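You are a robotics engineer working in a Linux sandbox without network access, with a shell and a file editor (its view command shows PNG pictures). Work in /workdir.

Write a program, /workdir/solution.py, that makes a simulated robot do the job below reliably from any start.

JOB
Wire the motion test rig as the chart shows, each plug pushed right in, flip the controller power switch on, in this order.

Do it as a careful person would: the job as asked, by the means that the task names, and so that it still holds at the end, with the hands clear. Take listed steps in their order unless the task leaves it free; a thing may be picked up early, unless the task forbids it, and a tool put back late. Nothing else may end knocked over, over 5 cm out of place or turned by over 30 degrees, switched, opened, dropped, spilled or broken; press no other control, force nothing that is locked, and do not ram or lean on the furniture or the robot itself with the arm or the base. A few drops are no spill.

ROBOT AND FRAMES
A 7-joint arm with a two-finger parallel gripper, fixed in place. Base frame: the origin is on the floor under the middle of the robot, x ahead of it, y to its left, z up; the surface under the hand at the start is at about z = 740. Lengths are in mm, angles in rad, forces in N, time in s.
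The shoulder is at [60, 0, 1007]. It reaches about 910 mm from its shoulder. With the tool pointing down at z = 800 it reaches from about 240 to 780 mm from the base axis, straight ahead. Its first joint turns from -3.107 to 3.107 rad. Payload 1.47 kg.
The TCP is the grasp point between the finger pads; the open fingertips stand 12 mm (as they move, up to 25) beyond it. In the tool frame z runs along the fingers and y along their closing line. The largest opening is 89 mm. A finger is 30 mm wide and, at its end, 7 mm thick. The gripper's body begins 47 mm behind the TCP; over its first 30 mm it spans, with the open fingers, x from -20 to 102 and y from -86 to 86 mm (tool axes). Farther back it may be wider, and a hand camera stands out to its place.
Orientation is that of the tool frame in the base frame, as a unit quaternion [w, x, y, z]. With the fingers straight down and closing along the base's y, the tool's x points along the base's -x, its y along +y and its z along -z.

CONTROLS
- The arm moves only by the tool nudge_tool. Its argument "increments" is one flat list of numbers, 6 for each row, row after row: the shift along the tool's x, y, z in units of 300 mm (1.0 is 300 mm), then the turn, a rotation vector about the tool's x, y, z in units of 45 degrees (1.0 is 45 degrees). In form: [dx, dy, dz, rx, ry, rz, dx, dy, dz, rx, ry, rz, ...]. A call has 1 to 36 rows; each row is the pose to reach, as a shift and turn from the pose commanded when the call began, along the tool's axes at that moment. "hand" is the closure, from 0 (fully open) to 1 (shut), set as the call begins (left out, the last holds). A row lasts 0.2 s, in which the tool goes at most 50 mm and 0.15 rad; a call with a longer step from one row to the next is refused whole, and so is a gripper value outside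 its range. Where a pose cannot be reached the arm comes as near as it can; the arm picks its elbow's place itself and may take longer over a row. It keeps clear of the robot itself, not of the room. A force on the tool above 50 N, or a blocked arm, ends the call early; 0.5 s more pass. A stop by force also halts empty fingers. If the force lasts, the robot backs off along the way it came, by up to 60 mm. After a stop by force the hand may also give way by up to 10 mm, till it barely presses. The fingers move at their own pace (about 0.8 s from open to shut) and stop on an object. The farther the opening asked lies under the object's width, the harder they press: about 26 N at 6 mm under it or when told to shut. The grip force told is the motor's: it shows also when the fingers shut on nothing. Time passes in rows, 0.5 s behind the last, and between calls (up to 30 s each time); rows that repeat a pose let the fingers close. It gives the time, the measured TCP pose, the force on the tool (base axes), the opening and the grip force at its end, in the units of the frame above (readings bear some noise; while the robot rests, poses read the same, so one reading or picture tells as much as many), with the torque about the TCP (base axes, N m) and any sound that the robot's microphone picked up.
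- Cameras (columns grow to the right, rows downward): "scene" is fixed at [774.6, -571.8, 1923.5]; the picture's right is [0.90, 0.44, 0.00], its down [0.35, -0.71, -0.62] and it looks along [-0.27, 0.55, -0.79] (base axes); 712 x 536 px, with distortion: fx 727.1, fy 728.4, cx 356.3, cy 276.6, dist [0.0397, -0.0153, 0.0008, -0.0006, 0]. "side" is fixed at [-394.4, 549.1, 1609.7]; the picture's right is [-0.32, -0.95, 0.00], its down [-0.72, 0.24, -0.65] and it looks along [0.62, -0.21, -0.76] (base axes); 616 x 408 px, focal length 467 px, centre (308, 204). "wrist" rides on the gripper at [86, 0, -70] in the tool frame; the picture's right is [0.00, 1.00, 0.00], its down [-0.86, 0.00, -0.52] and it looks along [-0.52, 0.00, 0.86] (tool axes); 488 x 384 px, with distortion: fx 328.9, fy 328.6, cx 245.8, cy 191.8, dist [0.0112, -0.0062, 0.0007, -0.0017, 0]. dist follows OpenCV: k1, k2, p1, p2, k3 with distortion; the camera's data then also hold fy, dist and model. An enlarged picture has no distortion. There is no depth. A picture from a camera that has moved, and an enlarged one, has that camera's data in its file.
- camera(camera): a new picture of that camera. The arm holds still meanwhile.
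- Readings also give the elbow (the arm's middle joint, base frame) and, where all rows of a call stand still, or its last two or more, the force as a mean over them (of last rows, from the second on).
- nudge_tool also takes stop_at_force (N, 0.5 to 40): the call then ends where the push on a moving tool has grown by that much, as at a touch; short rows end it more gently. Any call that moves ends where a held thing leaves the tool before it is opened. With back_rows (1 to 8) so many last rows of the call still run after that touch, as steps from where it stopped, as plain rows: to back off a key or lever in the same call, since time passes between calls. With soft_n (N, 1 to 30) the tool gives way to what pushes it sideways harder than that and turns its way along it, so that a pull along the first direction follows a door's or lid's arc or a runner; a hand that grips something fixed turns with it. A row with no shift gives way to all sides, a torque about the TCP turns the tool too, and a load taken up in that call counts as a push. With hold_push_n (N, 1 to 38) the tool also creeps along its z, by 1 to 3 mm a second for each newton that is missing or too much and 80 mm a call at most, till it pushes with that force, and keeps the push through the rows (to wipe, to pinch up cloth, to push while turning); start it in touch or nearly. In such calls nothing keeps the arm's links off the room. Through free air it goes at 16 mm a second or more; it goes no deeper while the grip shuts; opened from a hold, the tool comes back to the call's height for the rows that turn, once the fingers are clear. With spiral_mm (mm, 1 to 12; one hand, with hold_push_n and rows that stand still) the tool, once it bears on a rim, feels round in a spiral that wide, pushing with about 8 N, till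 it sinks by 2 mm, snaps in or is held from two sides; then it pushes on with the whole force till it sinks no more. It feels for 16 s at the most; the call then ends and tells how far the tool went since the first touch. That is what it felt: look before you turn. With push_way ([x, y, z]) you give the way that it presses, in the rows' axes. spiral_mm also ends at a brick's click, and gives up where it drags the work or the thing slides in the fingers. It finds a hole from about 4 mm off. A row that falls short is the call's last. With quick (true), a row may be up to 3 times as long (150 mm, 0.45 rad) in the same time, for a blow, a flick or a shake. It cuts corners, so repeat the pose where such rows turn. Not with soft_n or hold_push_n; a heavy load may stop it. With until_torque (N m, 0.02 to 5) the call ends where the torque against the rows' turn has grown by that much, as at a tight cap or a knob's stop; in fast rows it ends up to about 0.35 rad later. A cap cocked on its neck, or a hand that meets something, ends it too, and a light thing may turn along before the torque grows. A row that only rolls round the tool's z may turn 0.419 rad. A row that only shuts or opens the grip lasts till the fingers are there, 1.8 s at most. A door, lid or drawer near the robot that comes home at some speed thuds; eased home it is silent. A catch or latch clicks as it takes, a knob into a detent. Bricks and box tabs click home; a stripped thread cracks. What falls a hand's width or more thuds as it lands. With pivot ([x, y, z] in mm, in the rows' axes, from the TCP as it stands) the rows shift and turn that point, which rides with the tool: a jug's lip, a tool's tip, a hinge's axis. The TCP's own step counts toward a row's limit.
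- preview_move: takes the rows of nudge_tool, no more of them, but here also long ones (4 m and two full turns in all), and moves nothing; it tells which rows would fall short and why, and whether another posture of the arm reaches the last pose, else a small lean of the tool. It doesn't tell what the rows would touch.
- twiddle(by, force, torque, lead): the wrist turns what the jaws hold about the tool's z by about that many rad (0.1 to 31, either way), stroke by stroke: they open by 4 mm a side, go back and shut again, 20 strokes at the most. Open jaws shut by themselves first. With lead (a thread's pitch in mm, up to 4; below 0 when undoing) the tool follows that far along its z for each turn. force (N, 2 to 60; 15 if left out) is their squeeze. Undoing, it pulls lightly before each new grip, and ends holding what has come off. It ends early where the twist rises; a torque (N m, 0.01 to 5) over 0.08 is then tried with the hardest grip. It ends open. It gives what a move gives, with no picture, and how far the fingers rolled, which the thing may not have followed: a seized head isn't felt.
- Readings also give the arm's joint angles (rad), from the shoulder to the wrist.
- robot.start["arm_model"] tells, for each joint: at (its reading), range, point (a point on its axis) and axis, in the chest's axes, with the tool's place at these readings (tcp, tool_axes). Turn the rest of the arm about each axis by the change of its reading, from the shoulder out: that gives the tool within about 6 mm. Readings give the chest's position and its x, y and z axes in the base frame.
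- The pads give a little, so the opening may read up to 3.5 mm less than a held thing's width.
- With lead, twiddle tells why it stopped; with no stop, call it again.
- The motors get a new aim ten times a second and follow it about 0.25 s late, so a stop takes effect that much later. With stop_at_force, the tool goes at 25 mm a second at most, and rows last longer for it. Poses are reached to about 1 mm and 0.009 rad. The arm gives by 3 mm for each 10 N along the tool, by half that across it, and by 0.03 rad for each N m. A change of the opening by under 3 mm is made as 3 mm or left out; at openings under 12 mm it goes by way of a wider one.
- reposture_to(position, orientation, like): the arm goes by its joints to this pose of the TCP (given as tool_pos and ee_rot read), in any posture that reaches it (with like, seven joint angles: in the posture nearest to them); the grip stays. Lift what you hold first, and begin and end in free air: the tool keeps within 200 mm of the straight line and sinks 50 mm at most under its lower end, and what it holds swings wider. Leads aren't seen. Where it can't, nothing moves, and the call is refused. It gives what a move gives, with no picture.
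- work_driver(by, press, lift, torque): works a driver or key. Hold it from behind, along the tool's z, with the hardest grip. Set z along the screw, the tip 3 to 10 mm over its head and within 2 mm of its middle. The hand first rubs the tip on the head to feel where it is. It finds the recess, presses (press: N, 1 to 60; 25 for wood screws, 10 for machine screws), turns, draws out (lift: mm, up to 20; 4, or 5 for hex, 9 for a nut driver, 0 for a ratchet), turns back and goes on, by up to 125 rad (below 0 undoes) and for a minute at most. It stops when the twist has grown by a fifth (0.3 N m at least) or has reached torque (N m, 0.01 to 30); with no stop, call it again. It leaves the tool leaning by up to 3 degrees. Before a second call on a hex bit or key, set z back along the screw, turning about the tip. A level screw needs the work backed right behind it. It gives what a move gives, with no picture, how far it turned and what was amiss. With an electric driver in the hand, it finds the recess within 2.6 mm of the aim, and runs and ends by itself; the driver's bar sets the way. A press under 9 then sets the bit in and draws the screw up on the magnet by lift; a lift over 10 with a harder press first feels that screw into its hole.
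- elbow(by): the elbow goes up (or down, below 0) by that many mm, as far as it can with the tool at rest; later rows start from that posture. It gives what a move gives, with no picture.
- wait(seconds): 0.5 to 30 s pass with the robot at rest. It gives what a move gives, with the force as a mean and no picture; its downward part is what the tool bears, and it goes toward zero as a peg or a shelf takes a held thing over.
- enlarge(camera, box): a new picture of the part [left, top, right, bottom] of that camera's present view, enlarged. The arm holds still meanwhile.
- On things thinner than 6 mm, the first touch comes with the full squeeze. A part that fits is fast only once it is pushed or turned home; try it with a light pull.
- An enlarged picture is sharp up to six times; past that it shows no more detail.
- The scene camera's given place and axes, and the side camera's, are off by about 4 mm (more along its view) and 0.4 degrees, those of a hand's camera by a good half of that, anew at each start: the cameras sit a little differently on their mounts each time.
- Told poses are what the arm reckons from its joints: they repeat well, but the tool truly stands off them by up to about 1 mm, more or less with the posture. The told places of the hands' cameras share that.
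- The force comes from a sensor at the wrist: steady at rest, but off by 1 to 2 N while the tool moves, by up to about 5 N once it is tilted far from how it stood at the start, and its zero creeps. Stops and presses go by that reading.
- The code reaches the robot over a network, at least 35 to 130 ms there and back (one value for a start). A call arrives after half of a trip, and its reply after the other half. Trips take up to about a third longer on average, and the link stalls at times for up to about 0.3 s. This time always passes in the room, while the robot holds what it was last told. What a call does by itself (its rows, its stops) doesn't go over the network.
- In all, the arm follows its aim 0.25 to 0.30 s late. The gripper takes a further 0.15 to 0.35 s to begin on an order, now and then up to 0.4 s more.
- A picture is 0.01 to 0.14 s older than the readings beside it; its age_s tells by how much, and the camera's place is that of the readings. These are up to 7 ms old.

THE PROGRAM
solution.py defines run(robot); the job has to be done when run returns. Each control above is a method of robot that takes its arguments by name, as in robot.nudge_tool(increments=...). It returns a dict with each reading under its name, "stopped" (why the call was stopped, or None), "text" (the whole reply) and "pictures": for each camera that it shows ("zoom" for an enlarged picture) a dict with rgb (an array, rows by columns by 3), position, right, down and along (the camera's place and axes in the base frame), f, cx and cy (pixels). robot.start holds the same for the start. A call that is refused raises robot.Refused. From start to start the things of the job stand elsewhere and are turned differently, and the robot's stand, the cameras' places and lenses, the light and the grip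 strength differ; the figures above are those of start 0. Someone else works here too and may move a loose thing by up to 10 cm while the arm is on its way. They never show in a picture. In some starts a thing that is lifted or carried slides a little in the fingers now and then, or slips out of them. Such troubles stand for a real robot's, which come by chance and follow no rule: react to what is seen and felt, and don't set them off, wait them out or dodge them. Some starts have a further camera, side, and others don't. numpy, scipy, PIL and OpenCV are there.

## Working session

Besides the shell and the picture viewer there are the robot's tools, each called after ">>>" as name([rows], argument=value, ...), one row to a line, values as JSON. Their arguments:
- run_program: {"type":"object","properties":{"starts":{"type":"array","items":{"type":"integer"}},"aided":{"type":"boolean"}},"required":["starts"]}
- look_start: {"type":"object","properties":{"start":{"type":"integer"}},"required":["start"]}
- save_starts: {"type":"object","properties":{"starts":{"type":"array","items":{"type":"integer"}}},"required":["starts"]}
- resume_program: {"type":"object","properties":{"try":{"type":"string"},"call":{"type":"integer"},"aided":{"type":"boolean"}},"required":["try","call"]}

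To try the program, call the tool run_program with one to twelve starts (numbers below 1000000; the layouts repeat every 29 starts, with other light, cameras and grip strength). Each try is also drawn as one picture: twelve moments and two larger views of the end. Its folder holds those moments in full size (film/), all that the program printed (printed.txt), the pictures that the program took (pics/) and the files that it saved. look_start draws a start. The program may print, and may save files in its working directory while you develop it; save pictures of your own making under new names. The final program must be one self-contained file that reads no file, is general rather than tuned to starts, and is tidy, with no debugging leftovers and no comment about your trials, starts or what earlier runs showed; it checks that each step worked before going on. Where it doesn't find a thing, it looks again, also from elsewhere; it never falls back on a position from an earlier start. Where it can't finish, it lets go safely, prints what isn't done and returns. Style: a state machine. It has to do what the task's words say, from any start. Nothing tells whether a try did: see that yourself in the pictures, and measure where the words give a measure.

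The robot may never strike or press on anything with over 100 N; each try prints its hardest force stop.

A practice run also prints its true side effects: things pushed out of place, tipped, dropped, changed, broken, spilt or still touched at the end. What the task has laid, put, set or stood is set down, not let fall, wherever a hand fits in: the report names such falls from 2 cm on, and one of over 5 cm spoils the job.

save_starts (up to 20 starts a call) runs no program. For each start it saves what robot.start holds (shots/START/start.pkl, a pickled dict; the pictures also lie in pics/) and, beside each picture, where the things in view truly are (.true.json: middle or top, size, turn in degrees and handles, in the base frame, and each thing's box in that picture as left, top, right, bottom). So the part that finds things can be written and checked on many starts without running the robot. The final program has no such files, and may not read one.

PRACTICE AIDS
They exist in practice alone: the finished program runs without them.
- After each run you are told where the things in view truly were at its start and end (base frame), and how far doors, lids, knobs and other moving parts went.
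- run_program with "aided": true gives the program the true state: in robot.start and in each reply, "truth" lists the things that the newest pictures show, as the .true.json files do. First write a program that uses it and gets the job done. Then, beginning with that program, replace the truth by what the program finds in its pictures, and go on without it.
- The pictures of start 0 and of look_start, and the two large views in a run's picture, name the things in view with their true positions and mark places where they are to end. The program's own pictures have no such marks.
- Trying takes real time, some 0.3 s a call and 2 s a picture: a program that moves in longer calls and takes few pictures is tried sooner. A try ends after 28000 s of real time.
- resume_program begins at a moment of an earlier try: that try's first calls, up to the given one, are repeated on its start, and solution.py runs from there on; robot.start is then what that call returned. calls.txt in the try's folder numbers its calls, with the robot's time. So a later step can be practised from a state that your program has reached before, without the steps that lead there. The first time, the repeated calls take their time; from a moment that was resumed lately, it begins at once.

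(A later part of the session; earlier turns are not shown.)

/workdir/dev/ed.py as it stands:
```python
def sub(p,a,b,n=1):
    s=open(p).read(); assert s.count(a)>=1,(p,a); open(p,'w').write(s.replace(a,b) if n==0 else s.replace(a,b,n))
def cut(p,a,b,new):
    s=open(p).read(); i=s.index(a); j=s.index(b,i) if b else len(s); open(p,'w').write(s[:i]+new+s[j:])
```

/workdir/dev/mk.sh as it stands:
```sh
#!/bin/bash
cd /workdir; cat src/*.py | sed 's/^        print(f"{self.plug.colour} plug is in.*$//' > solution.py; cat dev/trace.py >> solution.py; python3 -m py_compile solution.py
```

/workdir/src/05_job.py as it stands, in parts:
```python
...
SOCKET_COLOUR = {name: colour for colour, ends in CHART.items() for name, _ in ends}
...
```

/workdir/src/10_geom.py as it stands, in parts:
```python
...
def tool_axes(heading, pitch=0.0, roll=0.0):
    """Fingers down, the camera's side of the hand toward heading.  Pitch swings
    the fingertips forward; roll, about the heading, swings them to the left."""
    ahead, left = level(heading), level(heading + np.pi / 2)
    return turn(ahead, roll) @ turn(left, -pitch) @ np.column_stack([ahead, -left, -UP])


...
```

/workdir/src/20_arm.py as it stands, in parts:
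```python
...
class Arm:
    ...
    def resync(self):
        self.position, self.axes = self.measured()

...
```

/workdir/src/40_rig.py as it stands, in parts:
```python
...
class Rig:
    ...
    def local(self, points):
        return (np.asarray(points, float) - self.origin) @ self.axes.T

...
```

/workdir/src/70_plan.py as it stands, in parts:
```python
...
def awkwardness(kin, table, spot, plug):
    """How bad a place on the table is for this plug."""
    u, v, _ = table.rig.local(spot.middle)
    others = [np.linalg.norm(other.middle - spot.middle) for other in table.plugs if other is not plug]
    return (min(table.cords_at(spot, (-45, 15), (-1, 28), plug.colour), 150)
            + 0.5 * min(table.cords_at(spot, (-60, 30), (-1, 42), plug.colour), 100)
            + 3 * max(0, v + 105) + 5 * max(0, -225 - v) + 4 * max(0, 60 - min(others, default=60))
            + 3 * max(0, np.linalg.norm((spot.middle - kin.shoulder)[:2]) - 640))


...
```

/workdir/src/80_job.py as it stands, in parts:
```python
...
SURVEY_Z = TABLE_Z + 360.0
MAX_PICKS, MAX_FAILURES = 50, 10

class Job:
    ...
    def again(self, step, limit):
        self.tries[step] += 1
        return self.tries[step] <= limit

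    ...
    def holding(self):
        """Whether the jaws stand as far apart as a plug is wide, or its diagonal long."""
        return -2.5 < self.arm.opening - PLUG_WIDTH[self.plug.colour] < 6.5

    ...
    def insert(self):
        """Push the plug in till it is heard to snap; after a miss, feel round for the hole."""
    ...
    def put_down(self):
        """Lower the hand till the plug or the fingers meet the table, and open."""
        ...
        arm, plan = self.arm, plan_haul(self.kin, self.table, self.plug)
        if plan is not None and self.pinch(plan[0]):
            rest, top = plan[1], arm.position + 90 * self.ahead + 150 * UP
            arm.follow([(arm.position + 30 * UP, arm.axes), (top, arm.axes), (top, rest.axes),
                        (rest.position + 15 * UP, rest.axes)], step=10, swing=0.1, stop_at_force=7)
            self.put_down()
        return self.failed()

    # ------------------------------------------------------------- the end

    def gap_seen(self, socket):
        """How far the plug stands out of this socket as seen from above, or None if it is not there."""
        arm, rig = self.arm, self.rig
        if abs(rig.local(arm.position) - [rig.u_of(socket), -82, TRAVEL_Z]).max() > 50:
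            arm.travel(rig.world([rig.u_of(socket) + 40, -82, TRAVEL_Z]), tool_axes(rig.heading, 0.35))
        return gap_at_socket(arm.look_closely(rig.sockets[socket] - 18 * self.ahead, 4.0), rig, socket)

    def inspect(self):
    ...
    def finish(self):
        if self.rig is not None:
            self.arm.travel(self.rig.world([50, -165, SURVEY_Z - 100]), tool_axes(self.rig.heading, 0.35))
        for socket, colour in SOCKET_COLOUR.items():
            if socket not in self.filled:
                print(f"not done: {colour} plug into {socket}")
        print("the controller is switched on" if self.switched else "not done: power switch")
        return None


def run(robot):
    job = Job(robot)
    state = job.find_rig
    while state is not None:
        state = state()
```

>>> resume_program(try="053_start259", call=327)

```text
start 259: the program ran to its end; ended at 811 s after 109 calls; force stops 0; side effects: none; picture: runs/056_start259/film.png
truly, at the start (base frame, mm): red lead middle [66.0, 559.0, 743.0]; red plug middle [-50.0, 703.0, 747.0], turned 39.0 degrees; red plug middle [181.0, 415.0, 747.0], turned -141.0 degrees; green lead middle [229.0, 609.0, 743.0]; green plug middle [127.0, 764.0, 747.0], turned 33.0 degrees; green plug middle [331.0, 455.0, 747.0], turned -147.0 degrees; blue lead middle [157.0, 547.0, 743.0]; blue plug middle [19.0, 668.0, 747.0], turned 49.0 degrees; blue plug middle [294.0, 427.0, 747.0], turned -131.0 degrees; white lead middle [463.0, 209.0, 743.0]; white plug middle [360.0, 363.0, 747.0], turned 34.0 degrees; white plug middle [566.0, 54.0, 747.0], turned -146.0 degrees; yellow lead middle [563.0, 304.0, 743.0]; yellow plug middle [417.0, 418.0, 747.0], turned 52.0 degrees; yellow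 plug middle [709.0, 190.0, 747.0], turned -128.0 degrees; controller power switch middle [483.0, 511.0, 818.0], turned to -0.0 degrees (shut 0.0, open 50.0)
truly, at the end (base frame, mm): red lead middle [214.0, 603.0, 761.0]; red plug middle [217.0, 729.0, 778.0], turned -45.0 degrees; red plug middle [340.0, 606.0, 778.0], turned -45.0 degrees; green lead middle [254.0, 557.0, 758.0]; green plug middle [279.0, 667.0, 778.0], turned -45.0 degrees; green plug middle [371.0, 575.0, 778.0], turned -45.0 degrees; blue lead middle [396.0, 421.0, 760.0]; blue plug middle [401.0, 542.0, 778.0], turned -45.0 degrees; blue plug middle [520.0, 424.0, 778.0], turned -45.0 degrees; white lead middle [443.0, 380.0, 759.0]; white plug middle [434.0, 513.0, 778.0], turned -45.0 degrees; white plug middle [574.0, 372.0, 778.0], turned -45.0 degrees; yellow lead middle [481.0, 344.0, 762.0]; yellow plug middle [465.0, 482.0, 778.0], turned -45.0 degrees; yellow plug middle [624.0, 323.0, 778.0], turned -45.0 degrees; controller power switch middle [491.0, 520.0, 818.0], turned to 50.0 degrees (shut 0.0, open 50.0)
truly, parts that move: controller power switch turns from 0 (shut) to 50 (open) degrees: -0 at the start, -0 to 50 on the way, 50 at the end
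the controller is switched on
811 {'survey': 4, 'tug': 2, 'insert': 1} {'controller PROBE': 1.0}
```

```bash
cd /workdir && dev/sum.sh 056_start259; cat > dev/exp_reseat.py <<'E'
def _first(job):
    job.leeway=dict.fromkeys(SOCKET_COLOUR,-5); return job.survey
E
python3 dev/res.py 053_start259:327 dev/exp_reseat.py
```

```text
== 056_start259
#336 PROBE(0.65) #338:tug ([-163,-132],[-126,-161],0,by,[-38,-92]) PT3.2
#360 PROBE(0.62) #364:tug ([-11,-124],[-76,-162],0,by,[-38,-92]) PT3.5
#386 PROBE w14.1 ok | 776s inspect 3.0 2.5 2.5 3.0 3.25 3.25 3.25 3.75 3.0 3.25
#424 786s flip_switch
#435 808s finish
053_start259:327 filled 9
```

>>> resume_program(try="053_start259", call=327)

```text
start 259: the program ran to its end; ended at 1176 s after 415 calls; force stops 0; side effects: none; picture: runs/057_start259/film.png
truly, at the start (base frame, mm): red lead middle [66.0, 559.0, 743.0]; red plug middle [-50.0, 703.0, 747.0], turned 39.0 degrees; red plug middle [181.0, 415.0, 747.0], turned -141.0 degrees; green lead middle [229.0, 609.0, 743.0]; green plug middle [127.0, 764.0, 747.0], turned 33.0 degrees; green plug middle [331.0, 455.0, 747.0], turned -147.0 degrees; blue lead middle [157.0, 547.0, 743.0]; blue plug middle [19.0, 668.0, 747.0], turned 49.0 degrees; blue plug middle [294.0, 427.0, 747.0], turned -131.0 degrees; white lead middle [463.0, 209.0, 743.0]; white plug middle [360.0, 363.0, 747.0], turned 34.0 degrees; white plug middle [566.0, 54.0, 747.0], turned -146.0 degrees; yellow lead middle [563.0, 304.0, 743.0]; yellow plug middle [417.0, 418.0, 747.0], turned 52.0 degrees; yellow plug middle [709.0, 190.0, 747.0], turned -128.0 degrees; controller power switch middle [483.0, 511.0, 818.0], turned to -0.0 degrees (shut 0.0, open 50.0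)
truly, at the end (base frame, mm): red lead middle [214.0, 603.0, 762.0]; red plug middle [217.0, 729.0, 778.0], turned -45.0 degrees; red plug middle [340.0, 606.0, 778.0], turned -45.0 degrees; green lead middle [254.0, 557.0, 759.0]; green plug middle [279.0, 667.0, 778.0], turned -45.0 degrees; green plug middle [371.0, 575.0, 778.0], turned -45.0 degrees; blue lead middle [394.0, 423.0, 761.0]; blue plug middle [401.0, 542.0, 778.0], turned -45.0 degrees; blue plug middle [520.0, 424.0, 778.0], turned -45.0 degrees; white lead middle [432.0, 390.0, 760.0]; white plug middle [434.0, 513.0, 778.0], turned -45.0 degrees; white plug middle [574.0, 372.0, 778.0], turned -45.0 degrees; yellow lead middle [489.0, 341.0, 758.0]; yellow plug middle [465.0, 482.0, 778.0], turned -45.0 degrees; yellow plug middle [624.0, 323.0, 778.0], turned -45.0 degrees; controller power switch middle [491.0, 520.0, 818.0], turned to 50.0 degrees (shut 0.0, open 50.0)
truly, parts that move: controller power switch turns from 0 (shut) to 50 (open) degrees: -0 at the start, -0 to 50 on the way, 50 at the end
the controller is switched on
1175 {'survey': 4, 'tug': 1, 'let_go': 1, 'insert': 1, 'reseat': 10} {'controller PROBE': 1.5}
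```

```bash
cd /workdir && cat src/30_vision.py src/40_rig.py; cat dev/mk.sh; python3 -m pyflakes --version; cat src/*.py | awk 'length>120' | wc -l
```

```text
# ------------------------------------------------------------------ vision

def ramp(x, low, high):
    return np.clip((x - low) / (high - low), 0, 1)


def against_table(view):
    """The logarithms of each pixel's red, green and blue over the table's.  What
    overexposure has cut off is filled in as if the table, white or red showed there."""
    rgb = cv2.GaussianBlur(view.rgb.astype(np.float32), (0, 0), 0.6) + 3
    red, green, blue = np.log(rgb / (view.brown + 3)).transpose(2, 0, 1)
    headroom, cut = max(np.log(255 / view.brown[2]), 0.05), rgb > 250
    pale = ramp(blue, 0.4 * headroom, headroom)
    blue = blue + pale * max(0, 0.75 - headroom)
    green = np.where(cut[..., 0] & cut[..., 1], np.maximum(green, blue - 0.2 * pale), green)
    pink = ramp(blue - green, 0.04, 0.16) * (green < 0)
    red = np.where(cut[..., 0], np.maximum(red, green - 0.17 * pale + 0.6 * pink), red)
    ratio = np.dstack([red, green, blue]).astype(np.float32)
    bare = (abs(red - green) < 0.12) & (abs(blue - green) < 0.12) & (green > -0.8)
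    return ratio - np.median(ratio[bare], 0) if bare.sum() > 2000 else ratio


def colour_maps(view):
    """For each colour, how far each pixel has it: 0 for the table, 1 for a plug."""
    ratio = against_table(view)
    a, b, light = ratio[..., 0] - ratio[..., 1], ratio[..., 2] - ratio[..., 1], ratio.max(-1)
    lit = ramp(light, -1.1, -0.8)
    maps = {
        "red": ramp(a, 0.15, 0.6) * ramp(a - b, 0.05, 0.3) * ramp(b, -0.5, -0.3) * lit,
        "green": ramp(-a, 0.3, 0.7) * ramp(b, 0.15, 0.0) * lit,
        "blue": ramp(b - a, 0.55, 1.1) * ramp(b, 0.2, 0.4) * ramp(-a, 0.15, 0.35) * lit,
        "yellow": ramp(-b, 0.15, 0.6) * ramp(np.abs(a), 0.4, 0.25) * ramp(light, -0.6, -0.3),
        "white": (ramp(ratio[..., 2], 0.25, 0.7) * ramp(ratio[..., 0], -0.05, 0.2) * ramp(-a, 0.03, 0.09)
                  * ramp(np.hypot(a + 0.17, b - 0.2), 0.3, 0.2)),
        "purple": ramp(b, 0.4, 0.7) * ramp(a, -0.1, 0.05) * lit,
        "table": ramp(np.hypot(a, b), 0.16, 0.09) * ramp(light, -0.9, -0.6) * ramp(light, 0.5, 0.35),
    }
    if view.brown[0] > 220:    # the plugs' tops are washed out, but not their rims
        size = int(6 * view.focal[0] / (view.origin[2] - TABLE_Z)) * 2 + 1
        for colour in ("red", "green", "blue", "yellow"):
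            maps[colour] = cv2.morphologyEx(np.minimum(1.4 * maps[colour], 1), cv2.MORPH_CLOSE,
                                            cv2.getStructuringElement(cv2.MORPH_ELLIPSE, (size, size)))
    return maps


def pixel_normals(view, points, along, outward):
    """Where edge points show, and unit vectors across their edges."""
    px = view.project(points)
    tangent = view.project(points + along) - px
    normals = tangent[:, ::-1] * [1, -1] / np.linalg.norm(tangent, axis=1, keepdims=True)
    flip = np.sign(((view.project(points + outward) - px) * normals).sum(1, keepdims=True))
    return px, normals * np.where(flip == 0, 1, flip)


def strongest_rise(image, px, normals, reach):
    """Distance along each normal to where the image rises fastest, and that slope."""
    steps = np.arange(-reach, reach + 0.01, 0.25)
    line = (px[:, None] + steps[:, None] * normals[:, None]).astype(np.float32)
    profile = cv2.remap(image, line[..., 0], line[..., 1], cv2.INTER_CUBIC, borderMode=cv2.BORDER_REPLICATE)
    slope = ndimage.gaussian_filter1d(profile, 3.0, axis=1, order=1, mode="nearest") * 4
    best, rows = np.clip(slope.argmax(1), 1, len(steps) - 2), np.arange(len(px))
    before, peak, after = (slope[rows, best + k] for k in (-1, 0, 1))
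    shift = np.clip(0.5 * (before - after) / np.minimum(before - 2 * peak + after, -1e-9), -1, 1)
    return steps[best] + 0.25 * shift, peak


def finger_outline(opening):
    """Points on the outline of the fully open fingers, with the directions
    along and out of their edges, in the tool frame."""
    edges = []
    for s in (-1, 1):
        inner, outer = s * opening / 2, s * (opening / 2 + 7.35)
        for start, end, out in (
                ([10, inner, 11.7], [-10, inner, 11.7], [0, -s, 0]),
                ([-14.85, inner, 7], [-14.85, inner, -10], [0, -s, 0]),
                ([15, outer, 8], [15, outer, -1], [0, s, 0]),
                ([14.7, inner + 3.5 * s, 11.5], [14.7, inner + 6 * s, 11.5], [1, 0, 1])):
            edges += [(p, unit(np.subtract(end, start)), out) for p in np.linspace(start, end, 12)]
    return [np.array(column, float) for column in zip(*edges)]


def fit_mount(views):
    """The wrist camera's true place on the hand, from the open fingers in these pictures."""
    view = views[0]
    image = np.max([v.rgb.astype(np.float32).mean(-1) for v in views], 0)
    position, axes = view.tool
    points, along, outward = (x @ axes.T for x in finger_outline(view.opening))
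    camera = position + axes @ CAMERA_AT

    def apparent(mount):
        spin = Rotation.from_rotvec(axes @ mount[3:]).as_matrix()
        return (position + points - camera - axes @ mount[:3]) @ spin + camera

    mount = np.zeros(6)
    for reach in (18, 5, 3):
        px, normals = pixel_normals(view, apparent(mount), along, outward)
        offset, slope = strongest_rise(image, px, normals, reach)
        seen, weight = px + offset[:, None] * normals, np.clip(slope / 12, 0, 1) ** 2

        def residuals(m):
            misfit = ((view.project(apparent(m)) - seen) * normals).sum(1)
            return np.r_[weight * misfit, m[:3] / 6, m[3:] / 0.004]

        mount = least_squares(residuals, mount, loss="soft_l1", f_scale=0.5, x_scale=[1] * 3 + [0.01] * 3).x
    return mount


# --------------------------------------------------------------------- rig

@dataclass
class Rig:
    origin: np.ndarray      # on the floor, under the sockets' face, level with the switch
    heading: float          # into the face
    sockets: dict = field(default_factory=dict)

    @property
    def axes(self):
        return np.array([level(self.heading + np.pi / 2), level(self.heading), UP])

    def local(self, points):
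        return (np.asarray(points, float) - self.origin) @ self.axes.T

    def world(self, points):
        return self.origin + np.asarray(points, float) @ self.axes

    def u_of(self, socket):
        return self.local(self.sockets[socket])[0]

    def shifted(self, shift):
        return Rig(self.origin + shift, self.heading, {name: point + shift for name, point in self.sockets.items()})


def housings_in(view):
    """Middles of the coloured blobs that are about as big as a device."""
    maps, found = colour_maps(view), []
    for colour in HOUSINGS:
        mask = (maps[colour] > 0.4).astype(np.uint8)
        depth = cv2.distanceTransform(cv2.morphologyEx(mask, cv2.MORPH_CLOSE, np.ones((3, 3))), cv2.DIST_L2, 3)
        count, labels, stats, middles = cv2.connectedComponentsWithStats((depth > 1.5).astype(np.uint8))
        for k in np.flatnonzero(stats[1:, cv2.CC_STAT_AREA] > 40) + 1:
            point = view.on_level(middles[k], SOCKET_Z)
            scale = (point - view.origin) @ view.axes[2] / view.focal[0]
            if (np.hypot(*point[:2]) < 1100 and 900 < stats[k, cv2.CC_STAT_AREA] * scale ** 2 < 9000
                    and depth[labels == k].max() * scale > 9):
                found.append((colour, point))
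    return found


def locate_rig(views):
    """A first idea of the rig's place, from the row of coloured devices."""
    blobs = [blob for view in views for blob in housings_in(view)]
    best, best_score = None, 0
    for (c0, p0), (c1, p1) in itertools.permutations(blobs, 2):
        span = HOUSINGS[c1] - HOUSINGS[c0]
        if span < 300 or abs(np.linalg.norm(p1 - p0) - span) > 50:
            continue
        left = unit(p1 - p0)
        zero = (p0 + p1 - left * (HOUSINGS[c0] + HOUSINGS[c1])) / 2
        agree = [(c, p) for c, p in blobs if np.linalg.norm(zero + left * HOUSINGS[c] - p) < 40]
        colours = len({c for c, _ in agree})
        if colours >= 3 and np.cross(zero, left)[2] > 0 and 100 * colours + len(agree) > best_score:
            best, best_score = agree, 100 * colours + len(agree)
    if best is None:
        return None
    left, zero = np.polyfit([HOUSINGS[c] for c, _ in best], [p for _, p in best], 1)
    heading = np.arctan2(left[1], left[0]) - np.pi / 2
    return Rig(at_height(zero - 18 * level(heading), 0), heading)


def brown_in(views, rig):
    """The colour that these pictures give to the table in front of the rig."""
    u, v = np.meshgrid(np.arange(-300.0, 400.0, 5), np.arange(-220.0, -40.0, 5))
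    points = rig.world(np.stack([u, v, np.full_like(u, TABLE_Z)], -1))
    samples = np.vstack([view.sample(view.rgb, points)[view.shows(points)] for view in views])
    brown = np.median(samples, 0) if len(samples) else TABLE_BROWN
    return brown if brown[0] < 248 else TABLE_BROWN * brown[2] / TABLE_BROWN[2]    # overexposed


def trace_plate(view, image, middle, rig):
    """The middle of a socket's white plate from its four edges, or None."""
    left = rig.axes[0]
    spread = np.linspace(-0.75, 0.75, 7)[:, None]
    offsets, along, inward = [], [], []
    for across, run, (half, length) in ((left, UP, PLATE_HALF), (UP, left, PLATE_HALF[::-1])):
        for s in (-1, 1):
            offsets.append(s * half * across + spread * length * run)
            along.append(np.tile(run, (len(spread), 1)))
            inward.append(np.tile(-s * across, (len(spread), 1)))
    offsets, along, inward = map(np.vstack, (offsets, along, inward))
    for reach in (3.5, 2.0):
        px, normals = pixel_normals(view, middle + offsets, along, inward)
        rise, slope = strongest_rise(image, px, normals, reach)
        design = np.column_stack([normals, np.abs(inward[:, 2]), 1 - np.abs(inward[:, 2])])
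        fit = np.linalg.lstsq(design, rise, rcond=None)[0]
        middle = view.on_level(view.project(middle) + fit[:2], SOCKET_Z)
    if np.std(rise - design @ fit) > 0.35 or np.abs(fit[2:]).max() > 1.2 or slope.min() < 2:
        return None
    return middle


def plates_in(view, rig):
    """Middles of the socket plates that show whole in this picture."""
    image = view.rgb.min(-1).astype(np.float32)
    u, z = np.meshgrid(np.arange(-340.0, 440.0), np.arange(-45.0, 45.0))
    face = rig.world(np.stack([u, np.zeros_like(u), SOCKET_Z + z], -1))
    flat = view.sample(image, face)
    tu, tz = np.abs(np.meshgrid(np.arange(-17, 18), np.arange(-13, 14)))
    plate = (tu <= PLATE_HALF[0]) & (tz <= PLATE_HALF[1])
    match = np.max([cv2.matchTemplate(flat, cv2.GaussianBlur((plate & ~hole).astype(np.float32), (0, 0), 1.0),
                                      cv2.TM_CCOEFF_NORMED)
                    for hole in (np.hypot(tu, tz) < 3.5, (tu < 7) & (tz < 6))], 0)
    found = []
    for row, column in np.argwhere((match > 0.6) & (match == ndimage.maximum_filter(match, 21))):
        point = face[row + 13, column + 17]
        if view.shows(point, 25):
            middle = trace_plate(view, image, view.on_level(view.project(point), SOCKET_Z), rig)
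            if middle is not None:
                found.append(middle)
    return found


def measure_rig(views, rough):
    """The rig with those of its sockets that these pictures show, or None."""
    seen = [(point, view) for view in views for point in plates_in(view, rough)]
    if len(seen) < 5:
        return None
    local = rough.local([point for point, _ in seen])
    slope = np.median([(a[1] - b[1]) / (a[0] - b[0]) for a, b in itertools.combinations(local, 2)
                       if abs(a[0] - b[0]) > 60] or [0.0])
    depth = np.median(local[:, 1] - slope * local[:, 0])
    in_row = np.abs(local[:, 1] - slope * local[:, 0] - depth) < 4
    if np.ptp(local[in_row, 0]) > 100:
        slope, depth = np.polyfit(local[in_row, 0], local[in_row, 1], 1)
    rig = Rig(rough.world([0, depth, 0]), rough.heading - np.arctan(slope))
    seen = [item for item, keep in zip(seen, in_row) if keep]
    us = rig.local([point for point, _ in seen])[:, 0]
    controller = np.array([ends[0][1] for ends in CHART.values()])
    shifts = np.arange(-40, 40, 0.5)
    misfit = [np.minimum(np.abs(controller[:, None] + s - us).min(1), 6).sum() for s in shifts]
    shift = shifts[np.argmin(misfit)]
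    rig.origin, us = rig.world([shift, 0, 0]), us - shift
    for number, (name, about) in enumerate(end for ends in CHART.values() for end in ends):
        near = [seen[k] for k in np.flatnonzero(np.abs(us - about) < (20 if number % 2 else 5))]
        if near:
            weights = [np.linalg.norm(point - view.origin) ** -6 for point, view in near]
            rig.sockets[name] = np.average([point for point, _ in near], 0, weights)
    return rig

#!/bin/bash
cd /workdir; cat src/*.py | sed 's/^        print(f"{self.plug.colour} plug is in.*$//' > solution.py; cat dev/trace.py >> solution.py; python3 -m py_compile solution.py
0
python3.13: No module named pyflakes
```

```bash
cd /workdir && python3 - <<'E'
import sys; sys.path.insert(0,'dev')
from ed import *
p='src/80_job.py'
sub(p,'''    # ------------------------------------------------------------- the end
''','''    def recover(self):
        """A step broke off: lay down what is held, and look anew."""
        self.arm.resync()
        if self.plug is not None and self.holding():
            self.put_down()
        if self.tries["error"] >= MAX_ERRORS:
            return self.finish
        return self.find_rig if self.table is None else self.survey

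    # ------------------------------------------------------------- the end
''')
sub(p,'MAX_PICKS, MAX_FAILURES = 50, 10','MAX_PICKS, MAX_FAILURES, MAX_ERRORS = 50, 10, 5')
sub(p,'''tool_axes(self.rig.heading, 0.35))
        for socket, colour in SOCKET_COLOUR.items():''','''tool_axes(self.rig.heading, 0.35))
        return self.report

    def report(self):
        for socket, colour in SOCKET_COLOUR.items():''')
sub(p,'''        state = state()
''','''        try:
            state = state()
        except Exception as error:    # a refused call, or a picture that nothing could be fitted to
            print(f"{state.__name__} broke off: {error}")
            state = job.recover if job.again("error", MAX_ERRORS) else job.report
''')
E
cat src/*.py > /tmp/s.py; python3 - <<'E'
import ast,re,collections
s=open('/tmp/s.py').read(); t=ast.parse(s)
defs=set()
for n in ast.walk(t):
    if isinstance(n,(ast.FunctionDef,ast.ClassDef)): defs.add(n.name)
    if isinstance(n,(ast.Import,ast.ImportFrom)): defs|={a.asname or a.name for a in n.names}
    if isinstance(n,ast.Name) and isinstance(n.ctx,ast.Store): defs.add(n.id)
    if isinstance(n,ast.Attribute) and isinstance(n.ctx,ast.Store): defs.add(n.attr)
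    if isinstance(n,ast.arg): defs.add(n.arg)
loads={n.id for n in ast.walk(t) if isinstance(n,ast.Name) and isinstance(n.ctx,ast.Load)}|{n.attr for n in ast.walk(t) if isinstance(n,ast.Attribute) and isinstance(n.ctx,ast.Load)}
print(sorted(defs-loads))
for f in ast.walk(t):
    if isinstance(f,ast.FunctionDef):
        st={n.id for n in ast.walk(f) if isinstance(n,ast.Name) and isinstance(n.ctx,ast.Store)}|{a.arg for a in f.args.args}
        ld={n.id for n in ast.walk(f) if isinstance(n,ast.Name) and isinstance(n.ctx,ast.Load)}
        if st-ld-{'_','self'}: print(f.name,st-ld-{'_'})
print(re.findall(r'\n{4,}(.{30})',s)); print(max(map(len,s.split('\n'))))
E
python3 -c "
for L in (4,2,13,19,23,0,7,11,16,25,27,9): print(L,[s for s in range(300,420) if s%29==L])"
```

```text
['_', '__init__']
housings_in {'count'}
awkwardness {'u'}
['# ----------------------------']
120
4 [323, 352, 381, 410]
2 [321, 350, 379, 408]
13 [303, 332, 361, 390, 419]
19 [309, 338, 367, 396]
23 [313, 342, 371, 400]
0 [319, 348, 377, 406]
7 [326, 355, 384, 413]
11 [301, 330, 359, 388, 417]
16 [306, 335, 364, 393]
25 [315, 344, 373, 402]
27 [317, 346, 375, 404]
9 [328, 357, 386, 415]
```

```bash
cd /workdir && python3 - <<'E'
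import sys; sys.path.insert(0,'dev')
from ed import *
sub('src/40_rig.py','count, labels, stats, middles','_, labels, stats, middles')
sub('src/70_plan.py','''    u, v, _ = table.rig.local(spot.middle)
''','''    v = table.rig.local(spot.middle)[1]
''')
E
cat > dev/final.sh <<'E'
#!/bin/bash
cd /workdir; python3 - <<'P'
import glob
parts=[open(f).read().strip('\n') for f in sorted(glob.glob('src/*.py'))]
s=parts[0]+'\n\n'+parts[1]+''.join('\n\n\n'+p for p in parts[2:])+'\n'
open('solution.py','w').write(s)
P
python3 -m py_compile solution.py; wc solution.py
E
chmod +x dev/final.sh; cp -r src old/src12; dev/mk.sh
```

```text
(no output)
```

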